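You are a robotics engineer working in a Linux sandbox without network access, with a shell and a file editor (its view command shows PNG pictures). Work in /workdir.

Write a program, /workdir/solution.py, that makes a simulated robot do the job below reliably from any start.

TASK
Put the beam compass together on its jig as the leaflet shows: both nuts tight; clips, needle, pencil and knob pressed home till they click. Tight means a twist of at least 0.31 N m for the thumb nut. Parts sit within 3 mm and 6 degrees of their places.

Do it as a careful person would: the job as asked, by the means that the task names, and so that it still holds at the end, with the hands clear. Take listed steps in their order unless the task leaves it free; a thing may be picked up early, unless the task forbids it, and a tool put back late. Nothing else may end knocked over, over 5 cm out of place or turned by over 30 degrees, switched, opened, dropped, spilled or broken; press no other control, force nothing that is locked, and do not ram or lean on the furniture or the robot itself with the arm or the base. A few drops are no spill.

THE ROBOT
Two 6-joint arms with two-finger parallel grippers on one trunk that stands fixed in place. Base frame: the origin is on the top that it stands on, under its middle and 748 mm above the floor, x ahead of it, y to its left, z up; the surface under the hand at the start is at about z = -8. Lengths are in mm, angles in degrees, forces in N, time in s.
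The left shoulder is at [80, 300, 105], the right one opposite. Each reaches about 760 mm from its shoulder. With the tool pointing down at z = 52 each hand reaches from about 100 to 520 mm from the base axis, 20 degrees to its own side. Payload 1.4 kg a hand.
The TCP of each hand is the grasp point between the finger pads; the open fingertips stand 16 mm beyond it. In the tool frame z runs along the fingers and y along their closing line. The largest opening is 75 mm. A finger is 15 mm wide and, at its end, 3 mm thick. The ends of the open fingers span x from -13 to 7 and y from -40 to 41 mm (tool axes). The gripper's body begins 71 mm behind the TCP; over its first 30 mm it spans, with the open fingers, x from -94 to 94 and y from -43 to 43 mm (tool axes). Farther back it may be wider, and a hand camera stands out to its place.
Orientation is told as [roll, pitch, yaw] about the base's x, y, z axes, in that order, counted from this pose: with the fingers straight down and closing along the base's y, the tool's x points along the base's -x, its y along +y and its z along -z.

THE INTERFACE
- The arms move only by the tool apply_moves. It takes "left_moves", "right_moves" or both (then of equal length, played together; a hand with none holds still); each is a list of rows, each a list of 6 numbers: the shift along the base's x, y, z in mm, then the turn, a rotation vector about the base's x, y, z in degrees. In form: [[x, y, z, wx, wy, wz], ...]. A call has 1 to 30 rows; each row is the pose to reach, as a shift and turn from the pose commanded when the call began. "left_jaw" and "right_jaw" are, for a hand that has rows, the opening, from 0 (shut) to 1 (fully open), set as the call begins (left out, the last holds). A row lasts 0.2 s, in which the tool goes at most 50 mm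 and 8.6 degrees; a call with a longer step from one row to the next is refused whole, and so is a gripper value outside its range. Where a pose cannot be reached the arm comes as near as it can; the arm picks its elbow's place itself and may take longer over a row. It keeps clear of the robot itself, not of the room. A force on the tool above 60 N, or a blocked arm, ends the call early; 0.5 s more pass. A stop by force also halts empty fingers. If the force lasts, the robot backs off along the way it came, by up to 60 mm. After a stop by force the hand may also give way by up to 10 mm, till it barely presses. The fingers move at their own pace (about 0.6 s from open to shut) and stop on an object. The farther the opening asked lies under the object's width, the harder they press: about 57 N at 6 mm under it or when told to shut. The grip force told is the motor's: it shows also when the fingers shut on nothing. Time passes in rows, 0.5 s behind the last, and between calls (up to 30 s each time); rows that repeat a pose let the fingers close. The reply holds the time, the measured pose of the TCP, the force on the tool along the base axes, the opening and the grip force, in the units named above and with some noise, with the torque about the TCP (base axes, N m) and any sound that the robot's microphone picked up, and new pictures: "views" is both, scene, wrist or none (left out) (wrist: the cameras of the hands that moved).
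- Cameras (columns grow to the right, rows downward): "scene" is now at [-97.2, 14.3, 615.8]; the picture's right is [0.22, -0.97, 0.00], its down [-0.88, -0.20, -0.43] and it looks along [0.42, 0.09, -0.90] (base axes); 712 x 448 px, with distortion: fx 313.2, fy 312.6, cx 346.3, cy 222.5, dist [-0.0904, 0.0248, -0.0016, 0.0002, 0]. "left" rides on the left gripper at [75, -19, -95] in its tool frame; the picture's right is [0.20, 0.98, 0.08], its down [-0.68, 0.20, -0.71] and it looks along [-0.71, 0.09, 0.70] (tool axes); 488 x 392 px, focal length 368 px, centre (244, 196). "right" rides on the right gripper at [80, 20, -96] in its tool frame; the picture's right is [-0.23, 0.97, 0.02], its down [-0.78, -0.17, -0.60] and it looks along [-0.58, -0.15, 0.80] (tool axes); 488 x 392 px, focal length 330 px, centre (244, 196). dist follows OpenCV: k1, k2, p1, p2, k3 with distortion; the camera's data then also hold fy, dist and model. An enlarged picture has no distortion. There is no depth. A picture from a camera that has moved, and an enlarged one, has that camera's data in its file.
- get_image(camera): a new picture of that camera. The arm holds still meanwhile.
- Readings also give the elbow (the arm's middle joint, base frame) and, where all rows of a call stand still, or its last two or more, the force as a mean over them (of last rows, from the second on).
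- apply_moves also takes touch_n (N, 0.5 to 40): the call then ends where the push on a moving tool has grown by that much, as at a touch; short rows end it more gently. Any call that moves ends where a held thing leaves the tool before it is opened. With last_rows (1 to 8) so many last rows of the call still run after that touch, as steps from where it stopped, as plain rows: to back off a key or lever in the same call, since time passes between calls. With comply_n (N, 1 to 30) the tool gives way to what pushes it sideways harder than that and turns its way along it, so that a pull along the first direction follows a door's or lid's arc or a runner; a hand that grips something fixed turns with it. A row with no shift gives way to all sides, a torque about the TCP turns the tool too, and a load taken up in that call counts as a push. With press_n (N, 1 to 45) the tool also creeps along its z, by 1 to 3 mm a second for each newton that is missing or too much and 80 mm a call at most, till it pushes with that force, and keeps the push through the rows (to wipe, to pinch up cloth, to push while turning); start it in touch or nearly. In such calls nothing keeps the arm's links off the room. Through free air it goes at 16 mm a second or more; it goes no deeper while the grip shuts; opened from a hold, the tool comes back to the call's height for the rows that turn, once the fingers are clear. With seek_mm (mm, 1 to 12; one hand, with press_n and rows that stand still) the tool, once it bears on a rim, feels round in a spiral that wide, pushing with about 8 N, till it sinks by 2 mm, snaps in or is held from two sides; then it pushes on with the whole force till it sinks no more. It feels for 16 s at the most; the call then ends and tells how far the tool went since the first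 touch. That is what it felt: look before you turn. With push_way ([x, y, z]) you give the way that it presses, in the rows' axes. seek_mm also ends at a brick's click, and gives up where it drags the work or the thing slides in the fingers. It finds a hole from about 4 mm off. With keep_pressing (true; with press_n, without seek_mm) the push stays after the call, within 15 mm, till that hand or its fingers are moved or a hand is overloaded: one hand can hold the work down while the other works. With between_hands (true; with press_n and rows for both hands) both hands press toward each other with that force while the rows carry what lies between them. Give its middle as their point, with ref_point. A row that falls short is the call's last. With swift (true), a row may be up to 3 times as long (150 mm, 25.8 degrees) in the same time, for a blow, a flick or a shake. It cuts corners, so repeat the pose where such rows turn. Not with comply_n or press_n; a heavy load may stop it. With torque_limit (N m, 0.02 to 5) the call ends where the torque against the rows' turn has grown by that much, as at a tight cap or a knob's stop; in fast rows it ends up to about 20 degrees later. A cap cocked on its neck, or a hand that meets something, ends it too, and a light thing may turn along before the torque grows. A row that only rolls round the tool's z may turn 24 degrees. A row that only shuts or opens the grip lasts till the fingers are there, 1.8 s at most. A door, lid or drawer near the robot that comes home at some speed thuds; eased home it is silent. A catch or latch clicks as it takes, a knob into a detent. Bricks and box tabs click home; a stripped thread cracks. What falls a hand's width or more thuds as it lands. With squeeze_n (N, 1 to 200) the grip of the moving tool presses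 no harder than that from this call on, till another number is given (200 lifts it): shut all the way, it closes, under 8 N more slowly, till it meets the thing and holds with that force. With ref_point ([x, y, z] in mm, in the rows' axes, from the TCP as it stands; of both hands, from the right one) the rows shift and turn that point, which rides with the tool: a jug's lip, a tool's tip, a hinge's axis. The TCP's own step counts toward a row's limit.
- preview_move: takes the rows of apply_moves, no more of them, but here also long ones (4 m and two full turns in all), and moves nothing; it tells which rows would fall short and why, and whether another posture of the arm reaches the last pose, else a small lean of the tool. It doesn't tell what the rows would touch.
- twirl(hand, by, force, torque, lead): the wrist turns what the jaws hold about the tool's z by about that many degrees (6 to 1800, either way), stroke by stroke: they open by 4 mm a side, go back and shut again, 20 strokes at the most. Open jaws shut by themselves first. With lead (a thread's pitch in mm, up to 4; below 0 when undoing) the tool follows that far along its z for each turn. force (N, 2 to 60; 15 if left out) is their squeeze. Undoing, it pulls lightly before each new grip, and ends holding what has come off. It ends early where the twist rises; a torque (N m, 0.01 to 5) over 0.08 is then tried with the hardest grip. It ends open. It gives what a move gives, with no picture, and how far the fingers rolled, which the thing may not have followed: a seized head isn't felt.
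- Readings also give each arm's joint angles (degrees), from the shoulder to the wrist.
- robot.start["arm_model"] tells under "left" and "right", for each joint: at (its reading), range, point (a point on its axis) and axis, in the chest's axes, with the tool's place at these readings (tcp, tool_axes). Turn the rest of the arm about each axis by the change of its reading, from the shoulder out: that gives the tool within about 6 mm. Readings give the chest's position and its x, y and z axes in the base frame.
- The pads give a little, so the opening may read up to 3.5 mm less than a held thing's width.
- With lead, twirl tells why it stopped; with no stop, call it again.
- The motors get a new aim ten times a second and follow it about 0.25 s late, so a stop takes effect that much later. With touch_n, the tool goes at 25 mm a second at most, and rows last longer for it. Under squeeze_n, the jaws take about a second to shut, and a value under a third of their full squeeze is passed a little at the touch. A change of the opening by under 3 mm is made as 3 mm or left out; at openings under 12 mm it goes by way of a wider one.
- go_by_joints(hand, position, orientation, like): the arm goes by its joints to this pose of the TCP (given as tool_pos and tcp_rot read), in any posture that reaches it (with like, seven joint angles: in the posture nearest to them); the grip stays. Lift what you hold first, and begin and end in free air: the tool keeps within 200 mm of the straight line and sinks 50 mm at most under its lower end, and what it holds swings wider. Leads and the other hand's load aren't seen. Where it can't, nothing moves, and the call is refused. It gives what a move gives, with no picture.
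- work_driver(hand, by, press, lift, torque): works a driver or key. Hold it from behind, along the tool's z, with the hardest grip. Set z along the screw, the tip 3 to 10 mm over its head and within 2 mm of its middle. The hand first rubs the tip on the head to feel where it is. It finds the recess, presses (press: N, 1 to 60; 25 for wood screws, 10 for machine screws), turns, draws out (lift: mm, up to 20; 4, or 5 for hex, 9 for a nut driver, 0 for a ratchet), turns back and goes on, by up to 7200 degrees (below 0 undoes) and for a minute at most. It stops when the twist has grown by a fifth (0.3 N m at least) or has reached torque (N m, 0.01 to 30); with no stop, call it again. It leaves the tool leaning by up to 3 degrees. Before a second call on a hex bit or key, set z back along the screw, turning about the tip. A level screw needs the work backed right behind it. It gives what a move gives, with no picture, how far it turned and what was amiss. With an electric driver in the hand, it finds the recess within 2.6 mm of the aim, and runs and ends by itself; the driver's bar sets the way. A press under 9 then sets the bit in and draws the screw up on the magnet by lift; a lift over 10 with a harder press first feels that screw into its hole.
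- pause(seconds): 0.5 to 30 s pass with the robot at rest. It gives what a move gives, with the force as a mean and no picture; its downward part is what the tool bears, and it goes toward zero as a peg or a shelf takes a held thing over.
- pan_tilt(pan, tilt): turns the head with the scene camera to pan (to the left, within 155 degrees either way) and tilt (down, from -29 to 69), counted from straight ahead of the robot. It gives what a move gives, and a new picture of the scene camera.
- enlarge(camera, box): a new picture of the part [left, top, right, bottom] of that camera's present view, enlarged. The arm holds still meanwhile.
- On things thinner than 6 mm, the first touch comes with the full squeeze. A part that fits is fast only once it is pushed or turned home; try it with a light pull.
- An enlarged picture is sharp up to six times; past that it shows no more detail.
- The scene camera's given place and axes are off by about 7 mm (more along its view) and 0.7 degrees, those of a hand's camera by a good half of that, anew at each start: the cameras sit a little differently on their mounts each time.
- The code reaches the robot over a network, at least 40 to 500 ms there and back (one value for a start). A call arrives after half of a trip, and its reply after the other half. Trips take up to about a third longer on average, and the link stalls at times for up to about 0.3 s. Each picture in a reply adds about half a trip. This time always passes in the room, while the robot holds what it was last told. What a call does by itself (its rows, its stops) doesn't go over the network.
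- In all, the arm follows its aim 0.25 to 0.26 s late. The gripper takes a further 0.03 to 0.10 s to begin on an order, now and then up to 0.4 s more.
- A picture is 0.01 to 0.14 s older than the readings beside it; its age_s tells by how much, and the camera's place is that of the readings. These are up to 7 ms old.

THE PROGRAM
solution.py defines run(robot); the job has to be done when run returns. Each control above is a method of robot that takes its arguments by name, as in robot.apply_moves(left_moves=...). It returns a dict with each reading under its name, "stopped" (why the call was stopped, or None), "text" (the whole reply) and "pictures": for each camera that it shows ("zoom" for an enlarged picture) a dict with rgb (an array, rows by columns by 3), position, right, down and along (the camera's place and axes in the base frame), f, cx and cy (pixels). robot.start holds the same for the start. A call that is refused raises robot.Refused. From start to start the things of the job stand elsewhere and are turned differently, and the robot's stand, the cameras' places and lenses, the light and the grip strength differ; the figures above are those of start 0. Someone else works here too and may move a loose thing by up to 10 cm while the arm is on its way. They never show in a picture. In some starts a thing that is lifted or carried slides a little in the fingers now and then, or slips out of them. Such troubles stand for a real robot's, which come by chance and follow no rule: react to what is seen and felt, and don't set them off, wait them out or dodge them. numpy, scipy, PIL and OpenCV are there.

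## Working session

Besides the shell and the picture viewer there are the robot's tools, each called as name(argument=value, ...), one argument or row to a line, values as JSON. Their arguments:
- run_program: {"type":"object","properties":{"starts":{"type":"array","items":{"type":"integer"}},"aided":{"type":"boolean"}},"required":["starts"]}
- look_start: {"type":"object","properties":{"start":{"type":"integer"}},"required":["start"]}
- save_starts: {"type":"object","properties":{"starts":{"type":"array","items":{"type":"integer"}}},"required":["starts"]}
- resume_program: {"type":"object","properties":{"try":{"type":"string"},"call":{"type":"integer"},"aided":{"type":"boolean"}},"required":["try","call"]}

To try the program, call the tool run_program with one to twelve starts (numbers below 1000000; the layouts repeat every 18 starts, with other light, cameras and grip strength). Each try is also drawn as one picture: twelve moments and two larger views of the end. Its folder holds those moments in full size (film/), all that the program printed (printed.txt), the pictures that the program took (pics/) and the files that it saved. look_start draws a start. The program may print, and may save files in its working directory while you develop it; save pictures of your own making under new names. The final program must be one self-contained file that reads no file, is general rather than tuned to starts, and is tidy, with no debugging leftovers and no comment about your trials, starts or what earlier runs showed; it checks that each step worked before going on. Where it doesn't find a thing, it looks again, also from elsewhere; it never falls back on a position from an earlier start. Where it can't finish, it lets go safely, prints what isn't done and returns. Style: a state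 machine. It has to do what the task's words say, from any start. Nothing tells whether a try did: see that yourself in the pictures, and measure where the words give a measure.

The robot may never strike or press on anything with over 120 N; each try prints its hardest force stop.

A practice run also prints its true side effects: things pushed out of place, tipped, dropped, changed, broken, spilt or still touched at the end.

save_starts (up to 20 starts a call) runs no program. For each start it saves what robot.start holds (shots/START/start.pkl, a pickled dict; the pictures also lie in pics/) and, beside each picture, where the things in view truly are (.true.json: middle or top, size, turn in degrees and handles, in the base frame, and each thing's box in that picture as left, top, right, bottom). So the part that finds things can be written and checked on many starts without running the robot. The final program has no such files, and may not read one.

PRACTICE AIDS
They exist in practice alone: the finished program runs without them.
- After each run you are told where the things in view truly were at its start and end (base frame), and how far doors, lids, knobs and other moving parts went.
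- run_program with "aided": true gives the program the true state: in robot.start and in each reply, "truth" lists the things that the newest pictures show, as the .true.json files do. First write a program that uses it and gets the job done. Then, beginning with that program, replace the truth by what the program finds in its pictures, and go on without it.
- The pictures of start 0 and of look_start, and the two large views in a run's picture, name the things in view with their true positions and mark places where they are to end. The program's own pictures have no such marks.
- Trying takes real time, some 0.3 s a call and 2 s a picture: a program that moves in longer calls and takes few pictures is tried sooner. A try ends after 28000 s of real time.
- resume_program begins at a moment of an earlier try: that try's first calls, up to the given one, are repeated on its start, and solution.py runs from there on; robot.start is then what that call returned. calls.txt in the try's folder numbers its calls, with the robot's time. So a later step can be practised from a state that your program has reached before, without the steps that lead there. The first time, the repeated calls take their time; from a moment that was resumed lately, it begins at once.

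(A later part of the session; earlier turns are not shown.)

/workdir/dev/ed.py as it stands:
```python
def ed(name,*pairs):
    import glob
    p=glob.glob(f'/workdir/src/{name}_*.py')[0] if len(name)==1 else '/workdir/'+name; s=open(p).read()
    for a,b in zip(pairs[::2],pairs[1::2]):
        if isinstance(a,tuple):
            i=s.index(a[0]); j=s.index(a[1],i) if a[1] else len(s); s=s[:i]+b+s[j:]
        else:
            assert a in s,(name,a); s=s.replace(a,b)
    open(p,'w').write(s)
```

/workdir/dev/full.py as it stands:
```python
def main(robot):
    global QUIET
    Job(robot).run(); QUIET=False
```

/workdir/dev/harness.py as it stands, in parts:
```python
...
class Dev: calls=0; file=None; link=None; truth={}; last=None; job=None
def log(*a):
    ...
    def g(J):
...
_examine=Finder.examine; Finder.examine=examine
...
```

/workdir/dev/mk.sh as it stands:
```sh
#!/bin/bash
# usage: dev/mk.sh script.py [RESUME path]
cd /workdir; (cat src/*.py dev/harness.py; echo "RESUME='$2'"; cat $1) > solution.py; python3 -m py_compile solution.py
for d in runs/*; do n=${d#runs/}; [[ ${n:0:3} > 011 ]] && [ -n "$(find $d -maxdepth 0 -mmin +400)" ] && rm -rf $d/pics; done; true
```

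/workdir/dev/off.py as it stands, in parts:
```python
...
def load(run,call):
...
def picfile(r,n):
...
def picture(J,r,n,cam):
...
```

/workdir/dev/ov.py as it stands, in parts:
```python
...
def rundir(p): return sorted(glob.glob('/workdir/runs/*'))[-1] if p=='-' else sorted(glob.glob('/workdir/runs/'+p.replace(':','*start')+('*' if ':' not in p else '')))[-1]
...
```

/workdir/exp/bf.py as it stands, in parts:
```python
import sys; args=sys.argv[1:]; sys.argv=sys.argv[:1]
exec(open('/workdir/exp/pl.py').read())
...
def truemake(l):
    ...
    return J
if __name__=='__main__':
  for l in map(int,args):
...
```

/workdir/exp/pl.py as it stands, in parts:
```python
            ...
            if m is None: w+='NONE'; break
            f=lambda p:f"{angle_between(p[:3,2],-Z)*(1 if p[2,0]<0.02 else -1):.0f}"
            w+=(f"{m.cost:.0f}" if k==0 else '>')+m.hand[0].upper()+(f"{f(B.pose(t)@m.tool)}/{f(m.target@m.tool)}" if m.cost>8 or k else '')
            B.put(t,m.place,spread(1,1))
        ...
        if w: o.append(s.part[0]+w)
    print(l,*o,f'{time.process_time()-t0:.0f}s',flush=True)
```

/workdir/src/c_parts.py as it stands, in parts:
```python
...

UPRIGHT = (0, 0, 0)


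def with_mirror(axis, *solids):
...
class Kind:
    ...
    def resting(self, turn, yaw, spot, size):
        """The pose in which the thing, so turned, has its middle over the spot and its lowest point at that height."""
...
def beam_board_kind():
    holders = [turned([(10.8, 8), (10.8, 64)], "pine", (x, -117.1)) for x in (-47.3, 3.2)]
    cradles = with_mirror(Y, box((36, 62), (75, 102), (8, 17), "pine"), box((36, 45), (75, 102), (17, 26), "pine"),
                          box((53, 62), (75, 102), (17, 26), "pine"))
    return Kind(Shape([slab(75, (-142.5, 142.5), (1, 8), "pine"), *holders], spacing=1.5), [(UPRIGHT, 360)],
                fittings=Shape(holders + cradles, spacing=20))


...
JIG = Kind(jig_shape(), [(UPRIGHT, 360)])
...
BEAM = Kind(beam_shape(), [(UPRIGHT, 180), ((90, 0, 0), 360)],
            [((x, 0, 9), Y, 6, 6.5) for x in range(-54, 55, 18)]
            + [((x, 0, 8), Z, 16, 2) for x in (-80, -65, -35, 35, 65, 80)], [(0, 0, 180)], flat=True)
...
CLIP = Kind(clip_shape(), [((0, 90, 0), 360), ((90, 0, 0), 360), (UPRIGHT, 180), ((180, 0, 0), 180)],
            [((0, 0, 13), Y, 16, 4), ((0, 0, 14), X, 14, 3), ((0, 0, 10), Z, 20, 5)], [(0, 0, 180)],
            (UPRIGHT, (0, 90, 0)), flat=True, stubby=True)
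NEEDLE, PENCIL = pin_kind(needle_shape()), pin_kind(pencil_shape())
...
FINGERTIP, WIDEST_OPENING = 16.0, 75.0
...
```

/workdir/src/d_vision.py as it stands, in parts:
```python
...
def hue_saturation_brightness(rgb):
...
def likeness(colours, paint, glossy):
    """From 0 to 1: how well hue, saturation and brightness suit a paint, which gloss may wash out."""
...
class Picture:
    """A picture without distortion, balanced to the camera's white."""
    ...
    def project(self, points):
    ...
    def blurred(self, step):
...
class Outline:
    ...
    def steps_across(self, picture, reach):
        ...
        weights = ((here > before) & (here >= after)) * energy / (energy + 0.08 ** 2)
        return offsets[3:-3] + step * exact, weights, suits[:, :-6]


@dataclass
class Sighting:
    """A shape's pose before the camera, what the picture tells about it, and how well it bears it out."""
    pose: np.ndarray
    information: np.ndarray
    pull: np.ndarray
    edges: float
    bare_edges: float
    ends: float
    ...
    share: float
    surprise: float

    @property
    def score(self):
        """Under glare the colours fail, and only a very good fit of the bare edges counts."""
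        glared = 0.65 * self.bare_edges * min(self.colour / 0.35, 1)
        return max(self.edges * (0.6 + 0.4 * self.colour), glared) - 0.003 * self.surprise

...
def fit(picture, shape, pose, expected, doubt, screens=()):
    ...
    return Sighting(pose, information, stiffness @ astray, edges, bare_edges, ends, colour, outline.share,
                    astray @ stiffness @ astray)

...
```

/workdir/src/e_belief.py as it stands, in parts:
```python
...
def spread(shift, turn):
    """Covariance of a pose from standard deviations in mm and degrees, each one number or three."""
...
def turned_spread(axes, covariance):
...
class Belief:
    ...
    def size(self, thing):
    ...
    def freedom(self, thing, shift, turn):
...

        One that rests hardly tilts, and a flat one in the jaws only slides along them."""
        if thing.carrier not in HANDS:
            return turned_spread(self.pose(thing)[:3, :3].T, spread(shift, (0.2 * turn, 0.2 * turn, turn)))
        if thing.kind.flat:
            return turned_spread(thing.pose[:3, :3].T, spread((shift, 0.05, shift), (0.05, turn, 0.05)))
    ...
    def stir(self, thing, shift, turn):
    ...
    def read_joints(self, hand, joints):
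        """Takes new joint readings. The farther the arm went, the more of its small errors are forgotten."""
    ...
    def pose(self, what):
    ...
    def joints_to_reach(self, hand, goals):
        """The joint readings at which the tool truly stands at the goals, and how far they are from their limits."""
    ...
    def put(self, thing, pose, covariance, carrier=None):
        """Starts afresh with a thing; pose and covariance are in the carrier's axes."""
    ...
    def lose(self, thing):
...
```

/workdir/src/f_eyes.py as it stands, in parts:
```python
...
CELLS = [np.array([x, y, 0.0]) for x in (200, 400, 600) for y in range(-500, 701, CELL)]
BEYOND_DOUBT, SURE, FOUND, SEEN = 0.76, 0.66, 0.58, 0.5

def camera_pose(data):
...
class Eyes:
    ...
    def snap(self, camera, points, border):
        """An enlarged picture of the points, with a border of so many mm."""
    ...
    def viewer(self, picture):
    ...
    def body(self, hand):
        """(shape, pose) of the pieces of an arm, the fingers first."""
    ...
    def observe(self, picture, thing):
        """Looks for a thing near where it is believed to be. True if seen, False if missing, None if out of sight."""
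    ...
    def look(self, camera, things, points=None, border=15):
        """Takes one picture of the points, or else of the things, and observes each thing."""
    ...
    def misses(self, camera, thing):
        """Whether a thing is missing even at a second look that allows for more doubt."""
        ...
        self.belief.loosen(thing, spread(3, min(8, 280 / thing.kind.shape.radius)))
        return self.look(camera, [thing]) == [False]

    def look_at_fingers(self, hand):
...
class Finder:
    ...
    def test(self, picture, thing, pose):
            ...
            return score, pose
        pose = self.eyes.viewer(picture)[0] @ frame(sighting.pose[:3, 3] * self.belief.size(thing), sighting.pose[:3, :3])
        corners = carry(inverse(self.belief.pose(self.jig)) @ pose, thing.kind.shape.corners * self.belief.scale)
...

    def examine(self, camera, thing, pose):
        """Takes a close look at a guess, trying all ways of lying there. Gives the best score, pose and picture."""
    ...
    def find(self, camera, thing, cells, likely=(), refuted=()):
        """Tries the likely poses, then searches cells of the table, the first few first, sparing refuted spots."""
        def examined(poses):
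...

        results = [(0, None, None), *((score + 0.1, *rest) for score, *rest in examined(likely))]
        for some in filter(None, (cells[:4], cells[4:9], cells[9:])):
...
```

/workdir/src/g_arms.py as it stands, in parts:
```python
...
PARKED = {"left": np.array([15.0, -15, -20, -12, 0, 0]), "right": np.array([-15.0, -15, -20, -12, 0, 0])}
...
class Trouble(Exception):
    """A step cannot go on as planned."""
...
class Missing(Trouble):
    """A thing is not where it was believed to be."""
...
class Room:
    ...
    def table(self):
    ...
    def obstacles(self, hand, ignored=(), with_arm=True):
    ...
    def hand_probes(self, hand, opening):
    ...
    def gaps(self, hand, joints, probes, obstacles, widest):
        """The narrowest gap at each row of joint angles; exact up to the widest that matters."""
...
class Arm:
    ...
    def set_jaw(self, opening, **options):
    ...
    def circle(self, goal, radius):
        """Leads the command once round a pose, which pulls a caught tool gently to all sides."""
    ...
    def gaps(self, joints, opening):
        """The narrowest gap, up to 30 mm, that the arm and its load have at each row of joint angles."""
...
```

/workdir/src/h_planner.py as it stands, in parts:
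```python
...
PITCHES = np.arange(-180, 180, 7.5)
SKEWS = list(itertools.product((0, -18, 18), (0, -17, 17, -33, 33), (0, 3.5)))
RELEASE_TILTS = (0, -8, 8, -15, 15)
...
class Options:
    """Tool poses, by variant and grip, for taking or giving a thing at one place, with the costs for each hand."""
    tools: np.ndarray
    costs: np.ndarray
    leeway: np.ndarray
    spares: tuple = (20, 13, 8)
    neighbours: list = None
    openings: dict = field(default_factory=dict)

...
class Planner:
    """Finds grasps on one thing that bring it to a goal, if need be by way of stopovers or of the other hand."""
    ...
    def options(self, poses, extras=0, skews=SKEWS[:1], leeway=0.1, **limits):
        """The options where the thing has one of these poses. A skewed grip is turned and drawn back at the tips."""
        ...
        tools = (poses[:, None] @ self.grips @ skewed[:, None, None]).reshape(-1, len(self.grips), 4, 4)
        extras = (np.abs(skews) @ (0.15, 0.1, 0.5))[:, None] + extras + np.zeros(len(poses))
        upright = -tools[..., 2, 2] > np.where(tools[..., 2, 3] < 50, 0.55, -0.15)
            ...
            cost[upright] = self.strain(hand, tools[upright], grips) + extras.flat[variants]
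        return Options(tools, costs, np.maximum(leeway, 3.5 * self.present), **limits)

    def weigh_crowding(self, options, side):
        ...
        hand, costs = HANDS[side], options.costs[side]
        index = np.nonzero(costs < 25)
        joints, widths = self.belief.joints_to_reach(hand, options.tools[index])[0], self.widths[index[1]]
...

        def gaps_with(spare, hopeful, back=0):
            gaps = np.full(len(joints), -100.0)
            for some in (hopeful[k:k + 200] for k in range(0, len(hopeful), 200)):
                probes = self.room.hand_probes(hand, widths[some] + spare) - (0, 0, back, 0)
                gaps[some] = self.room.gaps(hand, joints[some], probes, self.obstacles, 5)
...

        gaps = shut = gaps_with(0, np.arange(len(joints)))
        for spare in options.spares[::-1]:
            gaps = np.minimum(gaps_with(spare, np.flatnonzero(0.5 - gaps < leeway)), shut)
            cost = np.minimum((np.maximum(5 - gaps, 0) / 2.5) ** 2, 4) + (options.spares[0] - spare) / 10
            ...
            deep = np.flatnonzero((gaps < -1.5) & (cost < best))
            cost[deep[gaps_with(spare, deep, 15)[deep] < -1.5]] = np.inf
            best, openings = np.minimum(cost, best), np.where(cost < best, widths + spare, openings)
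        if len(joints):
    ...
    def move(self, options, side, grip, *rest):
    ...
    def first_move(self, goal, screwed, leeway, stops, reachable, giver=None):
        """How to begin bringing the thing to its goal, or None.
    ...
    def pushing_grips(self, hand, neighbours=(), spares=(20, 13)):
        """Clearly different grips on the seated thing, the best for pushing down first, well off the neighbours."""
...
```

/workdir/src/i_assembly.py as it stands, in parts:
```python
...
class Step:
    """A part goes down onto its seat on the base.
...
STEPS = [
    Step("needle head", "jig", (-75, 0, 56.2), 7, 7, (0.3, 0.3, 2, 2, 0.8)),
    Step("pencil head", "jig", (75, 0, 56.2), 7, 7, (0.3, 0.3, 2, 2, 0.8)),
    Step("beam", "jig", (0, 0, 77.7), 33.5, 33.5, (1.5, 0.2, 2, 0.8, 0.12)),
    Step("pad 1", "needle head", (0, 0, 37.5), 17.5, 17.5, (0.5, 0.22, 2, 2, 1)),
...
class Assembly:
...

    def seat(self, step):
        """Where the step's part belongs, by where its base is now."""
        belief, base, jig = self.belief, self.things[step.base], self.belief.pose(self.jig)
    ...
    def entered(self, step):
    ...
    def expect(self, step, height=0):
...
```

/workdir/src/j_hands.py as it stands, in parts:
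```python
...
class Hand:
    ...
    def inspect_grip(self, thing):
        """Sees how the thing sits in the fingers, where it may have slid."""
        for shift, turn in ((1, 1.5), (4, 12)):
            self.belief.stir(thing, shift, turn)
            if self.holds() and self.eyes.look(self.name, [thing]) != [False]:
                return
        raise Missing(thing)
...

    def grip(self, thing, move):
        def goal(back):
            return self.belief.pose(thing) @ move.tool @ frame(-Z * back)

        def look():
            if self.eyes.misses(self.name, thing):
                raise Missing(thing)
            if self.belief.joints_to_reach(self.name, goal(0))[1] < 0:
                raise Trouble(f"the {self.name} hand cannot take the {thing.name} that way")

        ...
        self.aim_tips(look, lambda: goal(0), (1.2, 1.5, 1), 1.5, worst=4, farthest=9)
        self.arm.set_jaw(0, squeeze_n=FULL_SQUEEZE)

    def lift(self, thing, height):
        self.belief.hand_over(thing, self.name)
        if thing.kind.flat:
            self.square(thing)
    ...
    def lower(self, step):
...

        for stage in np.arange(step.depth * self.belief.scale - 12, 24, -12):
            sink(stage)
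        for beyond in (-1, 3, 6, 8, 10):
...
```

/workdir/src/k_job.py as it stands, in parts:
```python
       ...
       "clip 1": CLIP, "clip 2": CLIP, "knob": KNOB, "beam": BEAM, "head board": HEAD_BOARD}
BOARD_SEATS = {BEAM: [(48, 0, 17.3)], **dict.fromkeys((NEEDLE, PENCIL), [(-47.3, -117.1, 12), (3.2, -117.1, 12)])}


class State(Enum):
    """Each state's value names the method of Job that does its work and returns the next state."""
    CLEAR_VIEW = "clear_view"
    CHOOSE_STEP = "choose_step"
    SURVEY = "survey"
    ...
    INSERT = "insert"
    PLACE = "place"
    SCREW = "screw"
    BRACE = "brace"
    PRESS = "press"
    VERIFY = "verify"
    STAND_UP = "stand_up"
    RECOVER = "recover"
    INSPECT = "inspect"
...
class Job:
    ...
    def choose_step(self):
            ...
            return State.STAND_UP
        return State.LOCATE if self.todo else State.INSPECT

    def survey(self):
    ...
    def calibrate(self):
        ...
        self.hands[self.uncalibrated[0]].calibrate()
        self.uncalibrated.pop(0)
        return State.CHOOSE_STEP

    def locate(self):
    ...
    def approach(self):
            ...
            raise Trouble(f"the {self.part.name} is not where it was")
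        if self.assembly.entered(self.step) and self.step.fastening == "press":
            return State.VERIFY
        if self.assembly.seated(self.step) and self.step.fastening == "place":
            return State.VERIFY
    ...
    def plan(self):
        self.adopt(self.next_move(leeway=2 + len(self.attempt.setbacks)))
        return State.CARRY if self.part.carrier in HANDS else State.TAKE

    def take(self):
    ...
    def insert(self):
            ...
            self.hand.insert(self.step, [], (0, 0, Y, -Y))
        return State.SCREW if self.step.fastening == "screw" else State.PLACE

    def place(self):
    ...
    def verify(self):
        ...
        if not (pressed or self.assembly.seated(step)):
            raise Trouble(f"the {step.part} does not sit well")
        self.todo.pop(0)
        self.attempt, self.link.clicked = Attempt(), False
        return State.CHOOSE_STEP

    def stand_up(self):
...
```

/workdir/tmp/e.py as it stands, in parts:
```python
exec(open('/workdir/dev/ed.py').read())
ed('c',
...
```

View /workdir/tmp/a.png

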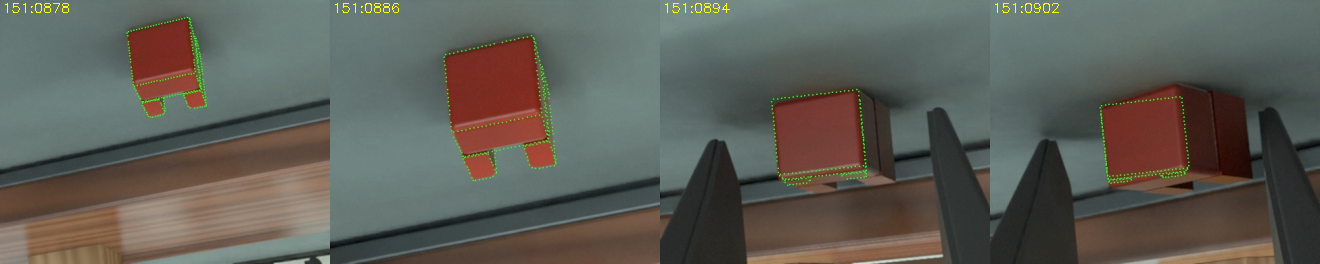

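```bash
cd /workdir && python3 - <<'E'
exec(open('/workdir/dev/ed.py').read())
ed('e','''        One that rests hardly tilts, and a flat one in the jaws only slides along them."""
        if thing.carrier not in HANDS:
            return turned_spread(self.pose(thing)[:3, :3].T, spread(shift, (0.2 * turn, 0.2 * turn, turn)))
''','''        One that rests hardly tilts or rises, and a flat one in the jaws only slides along them."""
        if thing.carrier not in HANDS:
            shift = np.multiply(shift, (1, 1, 0.3 if thing.carrier is None and thing.kind.stubby else 1))
            return turned_spread(self.pose(thing)[:3, :3].T, spread(shift, (0.2 * turn, 0.2 * turn, turn)))
''')
ed('d','''        return offsets[3:-3] + step * exact, weights, suits[:, :-6]
''','''        return offsets[3:-3] + step * exact, weights, suits[:, :-6]

    def spill(self, picture, corners, width):
        """The share of a red shape's outer rim beyond which the red goes on."""
        rim = np.sum(self.pixels * self.normals, axis=1) > (picture.project(corners) @ self.normals.T).max(axis=0) - width
        if self.paints[0] != "red" or not rim.any():
            return 0
        pixels = np.float32([self.pixels[rim] + side * 2 * width * self.normals[rim] for side in (-1, 1)])
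        colours = hue_saturation_brightness(cv2.remap(picture.blurred(1), pixels, None, cv2.INTER_LINEAR))
        return np.mean(likeness(colours, "red", picture.glossy)[1] * (colours[1][1] > 0.8 * np.median(colours[1][0])))
''','''    surprise: float

''','''    surprise: float
    spill: float

''','''glared) - 0.003 * self.surprise''','''glared) - 0.003 * self.surprise - 0.35 * self.spill''',
'''astray @ stiffness @ astray)''','''astray @ stiffness @ astray, outline.spill(picture, carry(pose, shape.corners), 1 + 0.5 * per_mm))''')
E
cat >> dev/off.py <<'E'
def at(r,n,cam):
    """The job from the last checkpoint, with the hand put where picture n was taken."""
    import json
    J=load(r,max(c for c in(int(f[:-4]) for f in os.listdir(rundir(r)+'/ck')) if c<=max(n,0)) if n>60 else sorted(int(f[:-4]) for f in os.listdir(rundir(r)+'/ck'))[1]); f=picfile(r,n)
    d=json.load(open(f+'.json')); d['rgb']=cv2.imread(f+'.png')[...,::-1].copy()
    for h in HANDS: J.belief.read_joints(h,joints_for(h,camera_pose(d)@inverse(J.eyes.mount[h]))[0] if h==cam else PARKED[h])
    return J,Picture(cam,d,J.eyes.white[cam],camera_pose(d) if cam=='scene' else J.eyes.mount[cam])
E
cat > exp/ex.py <<'E'
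exec(open('/workdir/dev/off.py').read())
for d in sorted(glob.glob('/workdir/runs/041*')):
    r='041:'+d[-3:]; o=[]; seen=[]
    for l in open(d+'/log.txt'):
        m=re.match(r'(\d+) \S+ +exam (\w+) (clip \d) ([-\d.]+) \[(.*?)\]',l)
        if m and float(m[4])>0.5 and int(m[1])>100:
            mid=np.array(m[5].split(),float)
            if any(c==m[2] and length(p-mid)<5 for c,p in seen): continue
            seen.append((m[2],mid)); J,pic=at(r,int(m[1]),m[2]); t=J.things[m[3]]; J.belief.lose(t); J.eyes.snap=lambda *a:pic
            s,p,_=_examine(J.finder,m[2],t,CLIP.resting((0,90,0),0,mid-7*Z,J.belief.scale)); g=Dev.sights[-1]
            o.append(f"{m[1]}{m[2][0]} {m[4]}>{s:.2f} sp{g.spill if g else 0:.2f};")
    print(r,*o,flush=True)
E
python3 exp/ex.py
```

```text
041:147 1010r 0.75>0.82 sp0.00; 1034s 0.79>0.79 sp0.00; 1040r 0.73>0.80 sp0.00; 1078l 0.78>0.83 sp0.00; 1177r 0.79>0.84 sp0.00; 1241s 0.79>0.80 sp0.00; 1247l 0.88>0.88 sp0.00; 1277s 0.55>0.48 sp0.14; 1371r 0.74>0.76 sp0.00;
041:148 627r 0.73>0.76 sp0.00; 651s 0.75>0.78 sp0.00; 658r 0.72>0.78 sp0.00; 696l 0.79>0.84 sp0.00; 774l 0.87>0.83 sp0.02; 813s 0.79>0.81 sp0.00; 819l 0.87>0.91 sp0.00; 879s 0.6>0.64 sp0.00; 903s 0.63>0.74 sp0.00; 969l 0.66>0.00 sp0.00; 1048l 0.72>0.62 sp0.20; 1057l 0.62>0.68 sp0.00;
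041:149 653r 0.77>0.79 sp0.00; 686s 0.6>0.61 sp0.00; 706r 0.81>0.83 sp0.00; 836r 0.56>0.23 sp0.32; 844l 0.84>0.88 sp0.00; 902r 0.58>0.40 sp0.20; 904r 0.73>0.47 sp0.17; 918r 0.52>0.35 sp0.25; 922l 0.53>0.41 sp0.09;
041:150 640r 0.75>0.82 sp0.00; 676l 0.77>0.85 sp0.00; 758r 0.72>0.76 sp0.00; 790r 0.9>0.93 sp0.00;
041:151 664s 0.78>0.80 sp0.00; 670r 0.73>0.74 sp0.00; 709r 0.73>0.81 sp0.00; 743l 0.84>0.87 sp0.00; 843r 0.8>0.83 sp0.00; 923s 0.79>0.79 sp0.00; 1220r 0.75>0.79 sp0.00;
041:152
041:153 683l 0.93>0.91 sp0.00; 716l 0.76>0.76 sp0.00; 774l 0.86>0.85 sp0.08;
041:154 660r 0.78>0.81 sp0.00; 710l 0.89>0.88 sp0.00; 743s 0.77>0.81 sp0.00; 887s 0.8>0.77 sp0.00; 889r 0.64>0.46 sp0.10; 928r 0.67>0.00 sp0.00; 937l 0.6>0.13 sp0.69; 1003r 0.53>0.38 sp0.27; 1008l 0.54>0.45 sp0.23; 1009l 0.58>0.38 sp0.24; 1020l 0.64>0.34 sp0.30; 1099r 0.76>0.00 sp0.00; 1171r 0.51>0.39 sp0.36; 1182l 0.57>0.76 sp0.23; 1195r 0.51>0.00 sp0.00; 1199l 0.51>0.48 sp0.29; 1273r 0.56>0.46 sp0.21; 1291l 0.62>0.49 sp0.27; 1298r 0.66>0.56 sp0.40; 1377r 0.7>0.00 sp0.00; 1386r 0.54>0.52 sp0.17; 1390l 0.6>0.62 sp0.18; 1464r 0.71>0.00 sp0.00;
041:156 629r 0.77>0.82 sp0.00; 663l 0.84>0.91 sp0.00; 746r 0.82>0.84 sp0.00; 785r 0.74>0.78 sp0.00;
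041:158 675r 0.85>0.87 sp0.00; 693s 0.55>0.88 sp0.00; 717r 0.72>0.58 sp0.20; 729r 0.75>0.54 sp0.00; 788r 0.52>0.42 sp0.09; 792l 0.54>0.44 sp0.17; 868r 0.86>0.91 sp0.00; 1008l 0.61>0.33 sp0.28; 1110l 0.53>0.53 sp0.07; 1125l 0.7>0.67 sp0.07; 1247l 0.55>0.53 sp0.08;
```

```bash
cd /workdir && python3 - <<'E'
exec(open('/workdir/dev/ed.py').read())
ed('f',('''        pose = self.eyes.viewer(picture)[0] @ frame(sighting.pose[:3, 3] *''','''    def examine'''),
'''        eye = self.eyes.viewer(picture)[0]
        pose = eye @ frame(sighting.pose[:3, 3] * self.belief.size(thing), sighting.pose[:3, :3])
        corners = carry(inverse(self.belief.pose(self.jig)) @ pose, thing.kind.shape.corners * self.belief.scale)
        height, sight = corners[:, 2].min(), (pose - eye)[:3, 3]
        afloat = max(height - (24 if thing.kind.shape.radius > 50 else 14), 0)
        on_jig = JIG.shape.clearance(corners * (1, 1, 0) + 15 * Z).min() < 5
        return score - 0.03 * afloat * (not on_jig), moved(pose, sight / sight[2] * max(-height - 2, 0))

''',
'''        return self.look(camera, [thing]) == [False]
''','''        picture = self.snap(camera, self.corners(thing), 15)
        return self.observe(picture, thing) is False and self.sight(picture, thing).score < GONE
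''','BEYOND_DOUBT, SURE, FOUND, SEEN = 0.76, 0.66, 0.58, 0.5','BEYOND_DOUBT, SURE, FOUND, SEEN, GONE = 0.76, 0.66, 0.58, 0.5, 0.4',
('''        """Tries the likely poses, then''','''        results = [(0, None'''),
'''        """Tries the likely poses, then searches cells of the table, the first few first, doubting refuted spots."""
        def examined(poses):
            for score, pose, picture in (self.examine(camera, thing, pose) for pose in poses):
                doubts = sum(length((carry(pose, thing.kind.shape.middle) - spot)[:2]) < 20 for spot in refuted)
                yield score - 0.12 * doubts, pose, picture

''')
ed('j','''        for shift, turn in ((1, 1.5), (4, 12)):
            self.belief.stir(thing, shift, turn)
            if self.holds() and self.eyes.look(self.name, [thing]) != [False]:
''','''        for shift, turn, passing in ((1, 1.5, (True, None)), (4, 12, (True,))):
            self.belief.stir(thing, shift, turn)
            if self.holds() and self.eyes.look(self.name, [thing])[0] in passing:
''',
'''    def grip(self, thing, move):
        def goal(back):
            return self.belief.pose(thing) @ move.tool @ frame(-Z * back)
''','''    def grip(self, thing, move):
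        """Shuts the jaws on a thing. As it is seen better, the hand follows it but keeps its own planned lean."""
        planned = self.belief.pose(thing) @ move.tool

        def goal(back):
            tips = self.belief.pose(thing) @ move.tool @ frame(Z * FINGERTIP)
            tips = moved(planned, (tips - planned)[:3, 3], turn_onto(planned[:3, 1], tips[:3, 1]))
            return tips @ frame(-Z * (FINGERTIP + back))
''','''        self.arm.set_jaw(0, squeeze_n=FULL_SQUEEZE)

    def lift''','''        self.arm.set_jaw(0, squeeze_n=FULL_SQUEEZE)
        if self.arm.opening > move.width + 3.5:
            raise Trouble(f"the {self.name} hand has caught more than the {thing.name}")

    def lift''',
'''        for stage in np.arange(step.depth * self.belief.scale - 12, 24, -12):
''','''        if self.assembly.height(step) < step.rest + 1.2:
            return
        for stage in np.arange(step.depth * self.belief.scale - 12, 24, -12):
''')
ed('c','''holders = [turned([(10.8, 8), (10.8, 64)], "pine", (x, -117.1)) for x in (-47.3, 3.2)]''','''holders = [turned([(10.8, 8), (10.8, 64)], "pine", seat[:2]) for seat in HOLDER_SEATS]
    bores = [(circle(4.7, 64, seat[:2]), Z) for seat in HOLDER_SEATS]''','*holders], spacing=1.5)','*holders], bores, spacing=1.5)',
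'UPRIGHT = (0, 0, 0)\n','UPRIGHT = (0, 0, 0)\nHOLDER_SEATS = [(-47.3, -117.1, 12), (3.2, -117.1, 12)]\n')
ed('i','''    def seat(self, step):
''','''    def precautions(self):
        """Steps that put the needle and the pencil into the board's holders, if they stand free on their points."""
        board, pins = self.things["beam board"], [self.things[name] for name in ("needle", "pencil")]
        tips = {pin.name: (inverse(self.belief.pose(board)) @ self.belief.pose(pin))[:2, 3] / self.belief.scale
                for pin in pins if board.located and pin.located and self.belief.pose(pin)[2, 2] > 0.95}
        pairs = min((sorted((length(tips[name] - seat[:2]), name, seat) for name, seat in zip(tips, seats))
                     for seats in itertools.permutations(HOLDER_SEATS)))
        return [Step(name, board.name, seat, 52, 52, (1, 1, 2, 2, 90), "stow") for apart, name, seat in pairs if apart > 12]

    def seat(self, step):
''')
ed('k',('BOARD_SEATS =','\n\n\nclass State'),'BOARD_SEATS = {BEAM: [(48, 0, 17.3)], NEEDLE: HOLDER_SEATS, PENCIL: HOLDER_SEATS}',
'''    PLACE = "place"
''','''    STOW = "stow"
    PLACE = "place"
''','''    VERIFY = "verify"
''','''    VERIFY = "verify"
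    END_STEP = "end_step"
''','''        self.uncalibrated.pop(0)
''','''        self.uncalibrated.pop(0)
        self.todo = self.assembly.precautions() + STEPS
''','''        return State.LOCATE if self.todo else State.INSPECT
''','''        if self.step.fastening == "stow" and len(self.attempt.setbacks) + self.attempt.stops > 0:
            return State.END_STEP
        return State.LOCATE if self.todo else State.INSPECT
''','''        return State.CARRY if self.part.carrier in HANDS else State.TAKE
''','''        if self.part.carrier in HANDS:
            return State.CARRY
        return State.END_STEP if self.step.fastening == "stow" and self.move.ending != "insert" else State.TAKE
''','''        return State.SCREW if self.step.fastening == "screw" else State.PLACE
''','''        return State.PLACE if self.step.fastening == "press" else State(self.step.fastening)

    def stow(self):
        self.hand.lower(self.step)
        self.hand.let_go(self.part, self.move.standoff, None)
        if self.eyes.misses(self.hand.name, self.part):
            raise Missing(self.part)
        return State.END_STEP
''','''            raise Trouble(f"the {step.part} does not sit well")
''','''            raise Trouble(f"the {step.part} does not sit well")
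        return State.END_STEP

    def end_step(self):
''')
E
cat > exp/pl2.py <<'E'
import sys; args=sys.argv[1:]; sys.argv=sys.argv[:1]
exec(open('/workdir/exp/bf.py').read().replace("if __name__=='__main__':","if 0:").replace('args=sys.argv[1:];',''))
for l in map(int,args):
    J=truemake(l); B=J.belief; o=[]; t0=time.process_time()
    for s in J.assembly.precautions()+STEPS:
        t=J.things[s.part]; w=''
        for k in range(5):
            if s.part.split()[-1].isdigit() and s.part[0]!='c' or 'head' in s.part: break
            P=lambda lw:Planner(J.room,t,s.lift).first_move(J.assembly.seat(s),s.fastening=='screw',lw,k,lambda *a:True)
            m=P(2) or (w:=w+'!') and P(6)
            if m is None: w+='NONE'; break
            f=lambda p:f"{angle_between(p[:3,2],-Z)*(1 if p[2,0]<0.02 else -1):.0f}"
            w+=(f"{m.cost:.0f}" if k==0 else '>')+m.hand[0].upper()+(f"{f(B.pose(t)@m.tool)}/{f(m.target@m.tool)}" if m.cost>8 or k else '')
            if s.fastening=='stow' and m.ending!='insert': w+='skip'; break
            B.put(t,m.place,spread(1,1))
            if m.ending=='insert': break
        if s.fastening!='stow': J.assembly.expect(s)
        if w: o.append('^'*(s.fastening=='stow')+s.part[0]+w)
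    print(l,*o,f'{time.process_time()-t0:.0f}s',flush=True)
E
(python3 exp/pl2.py 0 1 2 3 4 5 6 7 8 > tmp/p1.txt 2>&1 &  python3 exp/pl2.py 9 10 11 12 13 14 15 16 17 > tmp/p2.txt 2>&1; wait); cat tmp/p1.txt tmp/p2.txt
```

```text
0 ^p1R b7R c32L-17/-7>L-38/53 c19R-31/60 n5L p3R k15R-14/67 28s
1 b3L c16R-40/37>L0/0 c15R-30/60 n3L p3L k15L-20/67 15s
2 b4R c19R24/-53>L23/23 c!28R24/-53>R-15/-15 n5R p6R k13R21/-60 44s
3 b29R5/45>L47/15 c34R39/-45>L15/15 c20R31/-45>R15/15 n5R p4R k15R32/-52 29s
4 b9R-8/-8>L8/8 c24R1/0>L-38/53 c19R39/-37>R15/15 n5R p3R k10R33/-45 38s
5 ^p2R ^n2R b2R c!NONE c20R29/-45>R22/22 n6R p5R k11R29/-60 33s
6 b4R c19R29/-45>L15/15 c22R13/15>R-37/52 n3L p9L38/37 k13R36/-52 36s
7 b2R c25R-15/-15>R30/-45>L15/15 c23R-5/-8>R30/-45>R0/0 n4R p4R k14R33/-53 45s
8 b3R c35L-42/60 c17R-39/52 n4R p3R k17L14/-60 30s
9 ^p0L ^n0L b1L c15L38/-38>L0/0 c21L33/-45>L0/0 n3L p3L k16L-29/67 30s
10 ^n0R b!17R2/0>L8/8 c40R-22/-8>L-22/68 c21R-41/52 n5L p3R k10L22/-60 51s
11 b9R15/15 c32R-8/-8>R30/-45>L0/0 c10R11/37 n4L p9L38/38 k13R23/-67 43s
12 ^n1R b!NONE c23R33/-45>L15/15 c17R31/-45>L8/8 n4L p4R k10R35/-53 38s
13 b11R-15/-8>L15/15 c19R-30/45>L0/0 c16R-29/60 n4L p4L k12L21/-60 44s
14 ^n31L41/38 b11R21/7 c!57R-38/-37>L-39/53 c22L32/-45>R15/15 n17L38/37 p4L k11L36/-53 63s
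15 b2R c24R-1/0>R-37/37>L15/15 c24R-7/-8>R-37/52 n5R p6R k16R10/13>L24/-60 33s
16 b2R c23R32/-45>L15/15 c23R30/-45>R0/0 n4R p4R k14R23/-67 19s
17 b4R c22R-7/-8>L-37/53 c24R-15/-15>R-37/52 n5R p4R k21R16/13>L32/-52 17s
```

```bash
cd /workdir && cat > exp/map.py <<'E'
import sys; args=sys.argv[1:]; sys.argv=sys.argv[:1]
exec(open('/workdir/exp/bf.py').read().replace("if __name__=='__main__':","if 0:").replace('args=sys.argv[1:];',''))
ims=[]
for a in args:
    J=truemake(int(a)) if a.isdigit() else load(a.split('@')[0],int(a.split('@')[1])); B=J.belief; im=np.full((400,400,3),255,np.uint8); c=B.pose(J.things['beam board'])[:3,3]*(0.8,1,1)
    px=lambda p:np.int32(np.c_[200-(p[:,1]-c[1])*.9,200-(p[:,0]-c[0])*.9])
    col=dict(red=(0,0,255),steel=(90,90,90),pine=(120,190,220),walnut=(40,70,120),purple=(200,0,160),brass=(0,180,200),brown=(0,60,120),blue=(255,0,0),orange=(0,130,255))
    for sh,p,s in J.room.obstacles(None,with_arm=False):
        for so in sh.solids: cv2.polylines(im,[cv2.convexHull(px(carry(p,so.corners*s)))],True,col.get(so.paint,(0,0,0)),1)
    cv2.putText(im,a,(5,15),0,.5,(0,0,0)); ims.append(np.pad(im,((1,1),(1,1),(0,0))))
    print(a,*[f"{n}{(inverse(B.pose(J.things['beam board']))@B.pose(J.things[n]))[:3,3].round()} up{B.pose(J.things[n])[2,2]:.2f}" for n in('needle','pencil') if J.things[n].located])
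while len(ims)%3: ims.append(ims[0]*0)
cv2.imwrite('/workdir/tmp/a.png',np.vstack([np.hstack(ims[k:k+3]) for k in range(0,len(ims),3)]))
E
python3 exp/map.py 0 3 5 7 12 14
```

```text
0 needle[ -48. -123.   12.] up1.00 pencil[  16. -121.   12.] up1.00
3 needle[ -45. -113.   12.] up1.00 pencil[   4. -114.   12.] up1.00
5 needle[ -53. -130.    9.] up1.00 pencil[  13. -104.   11.] up1.00
7 needle[ -56. -111.   11.] up1.00 pencil[   4. -113.   12.] up1.00
12 needle[  11. -119.   12.] up1.00 pencil[ -44. -110.   12.] up1.00
14 needle[  -9. -112.   11.] up1.00 pencil[ -43. -110.   11.] up1.00
```

View /workdir/tmp/a.png

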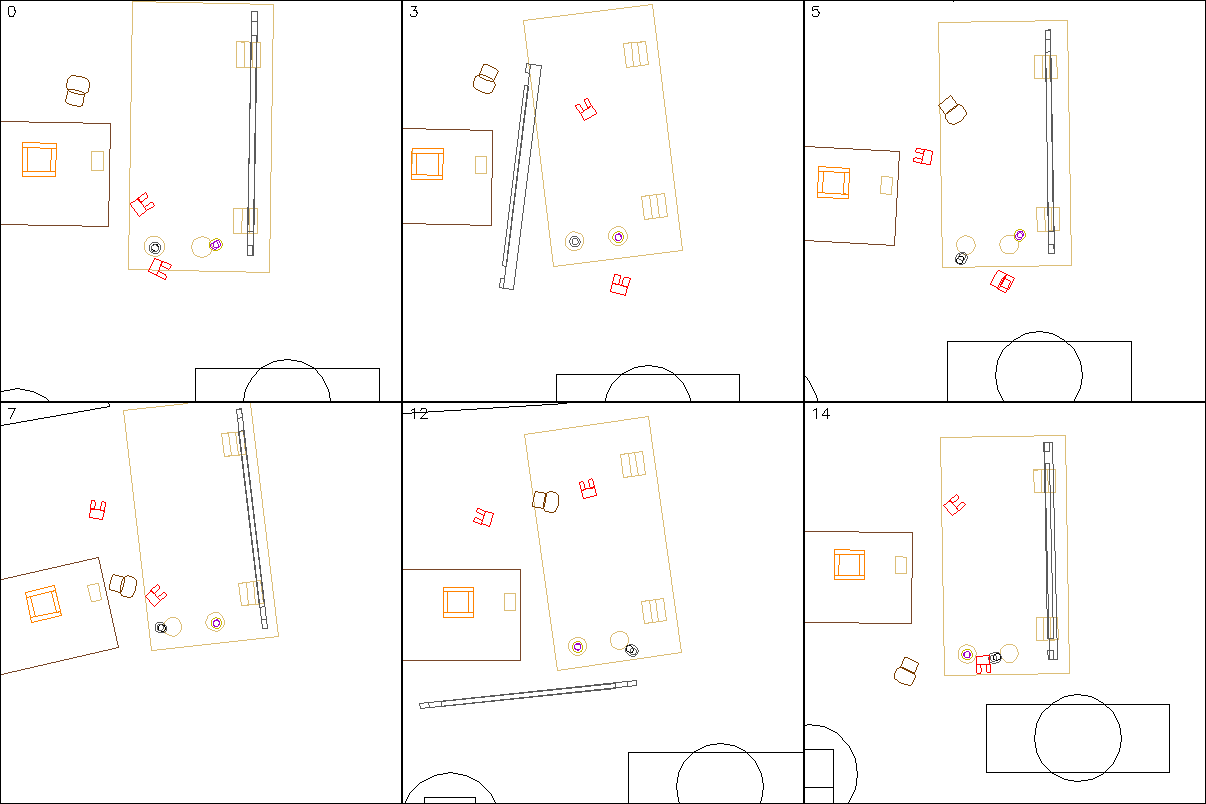

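```bash
cd /workdir && python3 - <<'E'
exec(open('/workdir/dev/ed.py').read())
ed('i','if apart > 12]','if apart > 6]')
ed('k','''        if self.assembly.entered(self.step) and self.step.fastening == "press":
            return State.VERIFY
''','''        if self.assembly.entered(self.step) and self.step.fastening in ("press", "stow"):
            return State.VERIFY if self.step.fastening == "press" else State.END_STEP
''')
ed('h','(0, -17, 17, -33, 33)','(0, -15, 15, -30, 30, -42, 42)','(np.abs(skews) @ (0.15, 0.1, 0.5))[:, None]','(np.square(skews) @ (0.008, 0.004, 0.14))[:, None]','costs < 25','costs < max(32, costs.min() + 15)')
E
(python3 exp/pl2.py 5 2 > tmp/p1.txt 2>&1 &  python3 exp/pl2.py 14 10 > tmp/p2.txt 2>&1; wait); cat tmp/p1.txt tmp/p2.txt; grep -E 'TROUBLE|CHECKPOINT (brace|press)|SURVEY' runs/041_start153/log.txt | cut -c1-120 | head -8
```

```text
5 ^p2R ^n2R b2R c!NONE c20R29/-45>R22/22 n6R p5R k11R29/-60 53s
2 b4R c19R24/-53>L23/23 c!28R24/-53>R-15/-15 n5R p6R k12R21/-60 55s
14 ^n31L41/38 b11R21/7 c!57R-39/-37>L-39/53 c22R-6/-8>R-37/52 n17L38/37 p4L k11L36/-53 82s
10 ^p0R ^n0R b!17R2/0>L8/8 c38R-8/-8>L-22/68 c21R-41/52 n5L p3R k10L22/-60 43s
80 88s SURVEY 0.956 jig[356. 334.  28.] leaflet[634. 247. 117.] beam board[335.  50.  13.] needle head[492. 419.   9.] p
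759 1162s CHECKPOINT brace clip 1 cpu 85
760 1167s TROUBLE brace the right hand finds no grip on the beam
776 1178s CHECKPOINT brace clip 1 cpu 87
777 1184s TROUBLE brace the right hand finds no grip on the beam
793 1194s CHECKPOINT brace clip 1 cpu 88
794 1201s TROUBLE brace the right hand finds no grip on the beam
810 1211s CHECKPOINT brace clip 1 cpu 90
```

```bash
cd /workdir && cat > exp/br2.py <<'E'
exec(open('/workdir/dev/off.py').read())
for a in sys.argv[1:]:
  r,c=a.split('@'); J=load(r,int(c)); B=J.belief; beam=J.things['beam']; print(a,B.pose(J.jig)[:3,3].round(),np.degrees(np.arctan2(*B.pose(J.jig)[1::-1,0])).round())
  for s in STEPS[7:]:
    J.assembly.expect(s,s.rest); t=J.things[s.part]; o=[]
    for pr in (s.presser,HANDS[s.presser=='left']):
        hp=HANDS[pr=='left']
        for h in HANDS: B.read_joints(h,PARKED[h])
        try:
            m=Planner(J.room,beam).pushing_grips(hp,[(PRESSING_ROOM,J.assembly.seat(s)@frame(Z*t.kind.grips[0][0][2]),1)])[0]; T=B.pose(beam)@m.tool; B.read_joints(hp,B.joints_to_reach(hp,T)[0])
            o.append(f"{hp[0]} brace {m.cost:.0f} x{carry(inverse(B.pose(J.jig))@T,13*Z)[0]:.0f} l{angle_between(T[:3,2],-Z):.0f}")
            m=Planner(J.room,t).pushing_grips(pr,[(a,b,1) for a,b in J.eyes.body(hp)])[0]; o.append(f"press {m.cost:.0f} l{angle_between((B.pose(t)@m.tool)[:3,2],-Z):.0f} |")
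        except Trouble as e: o.append(f"{hp[0]} NO {str(e)[-6:]} |")
    print(' ',s.part,*o); J.assembly.expect(s)
E
python3 exp/br2.py 041:153@759; python3 - <<'E'
exec(open('/workdir/dev/off.py').read())
J=load('041:153',759); B=J.belief; P=Planner(J.room,J.things['beam']); P.pose=moved(P.pose,-6*Z); O=P.options(P.pose@P.twins); h='right'
for i in np.argsort(O.costs[1].ravel())[:14]:
    v,g=np.unravel_index(i,O.costs[1].shape); T=O.tools[v,g]; q,mg=B.joints_to_reach(h,T); pr=J.room.hand_probes(h,P.widths[g]+13); gs=[J.room.gaps(h,q,pr,[ob],5)[0] for ob in P.obstacles]; k=np.argmin(gs)
    print(round(O.costs[1,v,g],1),carry(inverse(B.pose(J.jig))@T,13*Z).round(),round(angle_between(T[:3,2],-Z)),q.round(),round(float(mg)),round(gs[k],1),[x.name for x in J.things.values() if np.allclose(B.pose(x),P.obstacles[k][1])])
E
```

```text
041:153@759 [361. 322.  -7.] -102.0
  clip 1 r brace 33 x35 l91 press 0 l0 | l brace 7 x17 l23 l NO clip 1 |
  clip 2 l brace 20 x-16 l15 press 8 l37 | r brace 33 x35 l91 press 1 l0 |
  needle r brace 33 x35 l91 press 2 l8 | l brace 13 x17 l38 l NO needle |
  pencil l brace 90 x-17 l8 press 23 l60 | r brace 33 x35 l91 press 34 l45 |
  knob r brace 33 x35 l91 press 0 l8 | l brace 8 x18 l8 press 105 l90 |
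11.6 [34. -0. 75.] 53 [ 60.  54. -41. -65.  15.  11.] 12 -5.3 ['nut 2']
11.6 [34. -0. 75.] 53 [ 60.  54. -41. -65.  15.  11.] 12 -5.3 ['nut 2']
13.6 [51. -0. 75.] 53 [ 60.  48. -31. -70.  15.  11.] 20 -6.1 ['nut 2']
13.6 [51. -0. 75.] 53 [ 60.  48. -31. -70.  15.  11.] 20 -6.1 ['nut 2']
14.0 [-30.  -2.  75.] 91 [  66.   64.  -14. -142.  -16.  -90.] 28 -39.2 ['needle']
14.0 [-30.  -2.  75.] 91 [  66.   64.  -14. -142.  -16.  -90.] 28 -39.2 ['needle']
14.0 [36. -2. 75.] 91 [  64.   53.   10. -155.  -15.  -90.] 23 -39.1 ['needle']
14.0 [36. -2. 75.] 91 [  64.   53.   10. -155.  -15.  -90.] 23 -39.1 ['needle']
14.1 [-30.  -2.  75.] 91 [  68.   65.  -16. -141.  -27.  -90.] 28 -34.7 ['needle']
14.1 [-30.  -2.  75.] 91 [  68.   65.  -16. -141.  -27.  -90.] 28 -34.7 ['needle']
14.1 [36. -2. 75.] 91 [  67.   54.    9. -154.  -25.  -90.] 24 -49.9 ['pencil']
14.1 [36. -2. 75.] 91 [  67.   54.    9. -154.  -25.  -90.] 24 -49.9 ['pencil']
14.4 [-30.  -3.  75.] 91 [  71.   66.  -19. -139.  -36.  -90.] 28 -19.3 ['beam board']
14.4 [-30.  -3.  75.] 91 [  71.   66.  -19. -139.  -36.  -90.] 28 -19.3 ['beam board']
```

```bash
cd /workdir && python3 exp/bf.py 5 | sed 's/  */ /g'; cat > exp/bf3.py <<'E'
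import sys; args=sys.argv[1:]; sys.argv=sys.argv[:1]
exec(open('/workdir/exp/bf.py').read().replace("if __name__=='__main__':","if 0:").replace('args=sys.argv[1:];',''))
J=truemake(int(args[0])); B=J.belief
for s in J.assembly.precautions(): B.put(J.things[s.part],J.assembly.seat(s),spread(1,1))
for s in STEPS[:7]: J.assembly.expect(s)
t=min((J.things[n] for n in('clip 1','clip 2')),key=lambda t:B.pose(t)[0,3]); print(B.pose(t).round(2),carry(inverse(J.room.table()),J.eyes.corners(t))[:,2].min())
p=B.pose(t); B.put(t,CLIP.resting((0,90,0),np.degrees(np.arctan2(p[1,2],p[0,2])),np.r_[J.eyes.corners(t).mean(0)[:2],J.room.table()[2,3]+float(args[1])],B.scale),spread(1,1))
P=Planner(J.room,t,17); O=P.options(P.pose@P.twins,0,SKEWS)
for side,h in enumerate(HANDS):
    i=np.nonzero(O.costs[side]<200); print(h,len(i[0]))
    if not len(i[0]): continue
    T=O.tools[i]; q=B.joints_to_reach(h,T)[0]; g=np.concatenate([J.room.gaps(h,q[k],J.room.hand_probes(h,P.widths[i[1][k]]+8),P.obstacles,5) for k in np.array_split(np.arange(len(q)),1+len(q)//200)])
    for k in np.argsort(O.costs[side][i]/10-np.minimum(g,2))[:6]: print('  ',round(O.costs[side][i][k],1),round(g[k],1),SKEWS[i[0][k]//2],round(angle_between(T[k][:3,2],-Z)),q[k].round())
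m=P.first_move(J.assembly.seat(STEPS[7]),False,2,0,lambda *a:True); print(m and (m.hand,m.cost,m.ending))
E
python3 exp/bf3.py 5 0; python3 exp/bf3.py 14 7.5
```

```text
L 5 [ 163. -262. -2.] axis yaw 63.0 holders [array([ 204., -219.]), array([ 205., -267.])]
 asis left n 0 [120 50 210] gap-7 room-6 m62; [120 45 210] gap-8 room-8 m52; [130 35 220] gap-8 room-9 m33;
 asis right n 0 [280 30 20] gap-1 room-3 m26; [280 40 10] gap-2 room-3 m28; [280 40 20] gap-1 room-4 m29;
 holders left n 0 [120 50 210] gap-5 room-6 m62; [120 45 210] gap-7 room-8 m52; [110 50 210] gap-7 room1 m64;
 holders right n 7 [110 40 0] gap2 room5 m28; [110 35 0] gap2 room2 m29; [100 40 0] gap0 room16 m26;
 gone left n 0 [110 25 220] gap-0 room-2 m13; [120 20 220] gap0 room-4 m3; [110 20 230] gap-2 room2 m5;
 gone right n 14 [110 40 0] gap2 room5 m28; [110 35 0] gap2 room2 m29; [100 30 10] gap1 room5 m28;
[[  -0.82   -0.35    0.45  159.74]
 [   0.36    0.3     0.88 -267.37]
 [  -0.44    0.89   -0.12   -0.85]
 [   0.      0.      0.      1.  ]] -3.5204280408619937
left 230
   20.0 -9.2 (18, -15, 3.5) 30 [-78.  47. -23. -55.   7.  61.]
   20.0 -9.2 (18, -15, 3.5) 30 [-78.  47. -23. -55.   7.  61.]
   16.4 -9.7 (18, 30, 0) 38 [-72.  38.   5. -82. -10. 113.]
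   16.4 -9.7 (18, 30, 0) 38 [-72.  38.   5. -82. -10. 113.]
   17.0 -9.8 (18, 30, 3.5) 38 [-72.  38.   5. -81. -10. 113.]
   17.0 -9.8 (18, 30, 3.5) 38 [-72.  38.   5. -81. -10. 113.]
right 1054
   17.0 -0.7 (18, -42, 0) 28 [ 65.  -1.  55. -31. -16.  42.]
   17.0 -0.7 (18, -42, 0) 28 [ 65.  -1.  55. -31. -16.  42.]
   17.6 -0.9 (18, -42, 3.5) 28 [ 65.  -1.  54. -30. -16.  42.]
   17.6 -0.9 (18, -42, 3.5) 28 [ 65.  -1.  54. -30. -16.  42.]
   17.3 -1.5 (18, -30, 0) 24 [ 63.  -6.  57. -33. -17.  31.]
   17.3 -1.5 (18, -30, 0) 24 [ 63.  -6.  57. -33. -17.  31.]
('right', np.float64(42.72980475232996), 'set_down')
[[  -0.01   -0.04    1.    132.82]
 [  -0.01    1.      0.04 -195.4 ]
 [  -1.     -0.01   -0.01   12.06]
 [   0.      0.      0.      1.  ]] 8.51391368608942
left 768
   12.9 -3.6 (18, -15, 3.5) 43 [-90.  34.  -1. -54.  39.  94.]
   12.9 -3.6 (18, -15, 3.5) 43 [-90.  34.  -1. -54.  39.  94.]
   13.0 -3.6 (18, -30, 3.5) 38 [-88.  32.   1. -54.  33. 110.]
   13.0 -3.6 (18, -30, 3.5) 38 [-88.  32.   1. -54.  33. 110.]
   22.8 -2.8 (18, 0, 3.5) 48 [-92.  36.  -5. -54.  44.  78.]
   22.8 -2.8 (18, 0, 3.5) 48 [-92.  36.  -5. -54.  44.  78.]
right 1572
   14.9 -1.0 (-18, 30, 3.5) 43 [109.   7.  54. -30. -31.  27.]
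   14.9 -1.0 (-18, 30, 3.5) 43 [109.   7.  54. -30. -31.  27.]
   18.3 -1.8 (-18, 15, 3.5) 45 [113.   9.  55. -29. -30.  37.]
   18.3 -1.8 (-18, 15, 3.5) 45 [113.   9.  55. -29. -30.  37.]
   13.1 -2.4 (-18, 30, 0) 43 [108.   8.  55. -31. -31.  28.]
   13.1 -2.4 (-18, 30, 0) 43 [108.   8.  55. -31. -31.  28.]
('right', np.float64(66.58606382394888), 'set_down')
```

```bash
cd /workdir && python3 - <<'E'
exec(open('/workdir/dev/ed.py').read())
ed('h','''with the costs for each hand."""
    tools: np.ndarray
    costs: np.ndarray
''','''with the costs for each hand.

    splays: how much wider the thing is in each variant, where the jaws come at it askew."""
    tools: np.ndarray
    costs: np.ndarray
    splays: np.ndarray
''','''        return Options(tools, costs, np.maximum''','''        splays = np.repeat([min(abs(roll) / 4, 7) for _, roll, _ in skews], len(poses))
        return Options(tools, costs, splays, np.maximum''',
'''        def gaps_with(spare, hopeful, back=0):''','''        def gaps_with(jaws, hopeful, back=0):''','hand_probes(hand, widths[some] + spare)','hand_probes(hand, jaws[some])',
'gaps_with(0, np.arange(len(joints)))','gaps_with(widths, np.arange(len(joints)))',
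'''            gaps = np.minimum(gaps_with(spare, ''','''            jaws = widths + options.splays[index[0]] + spare
            gaps = np.minimum(gaps_with(jaws, ''','gaps_with(spare, deep, 15)','gaps_with(jaws, deep, 15)','np.where(cost < best, widths + spare, openings)','np.where(cost < best, jaws, openings)')
E
python3 exp/bf3.py 5 0 | tail -1; python3 exp/bf3.py 14 7.5 | tail -1; dev/mk.sh dev/full.py; cp -r src bak/src_042
```

```text
('right', np.float64(51.73036155257578), 'set_down')
None
```

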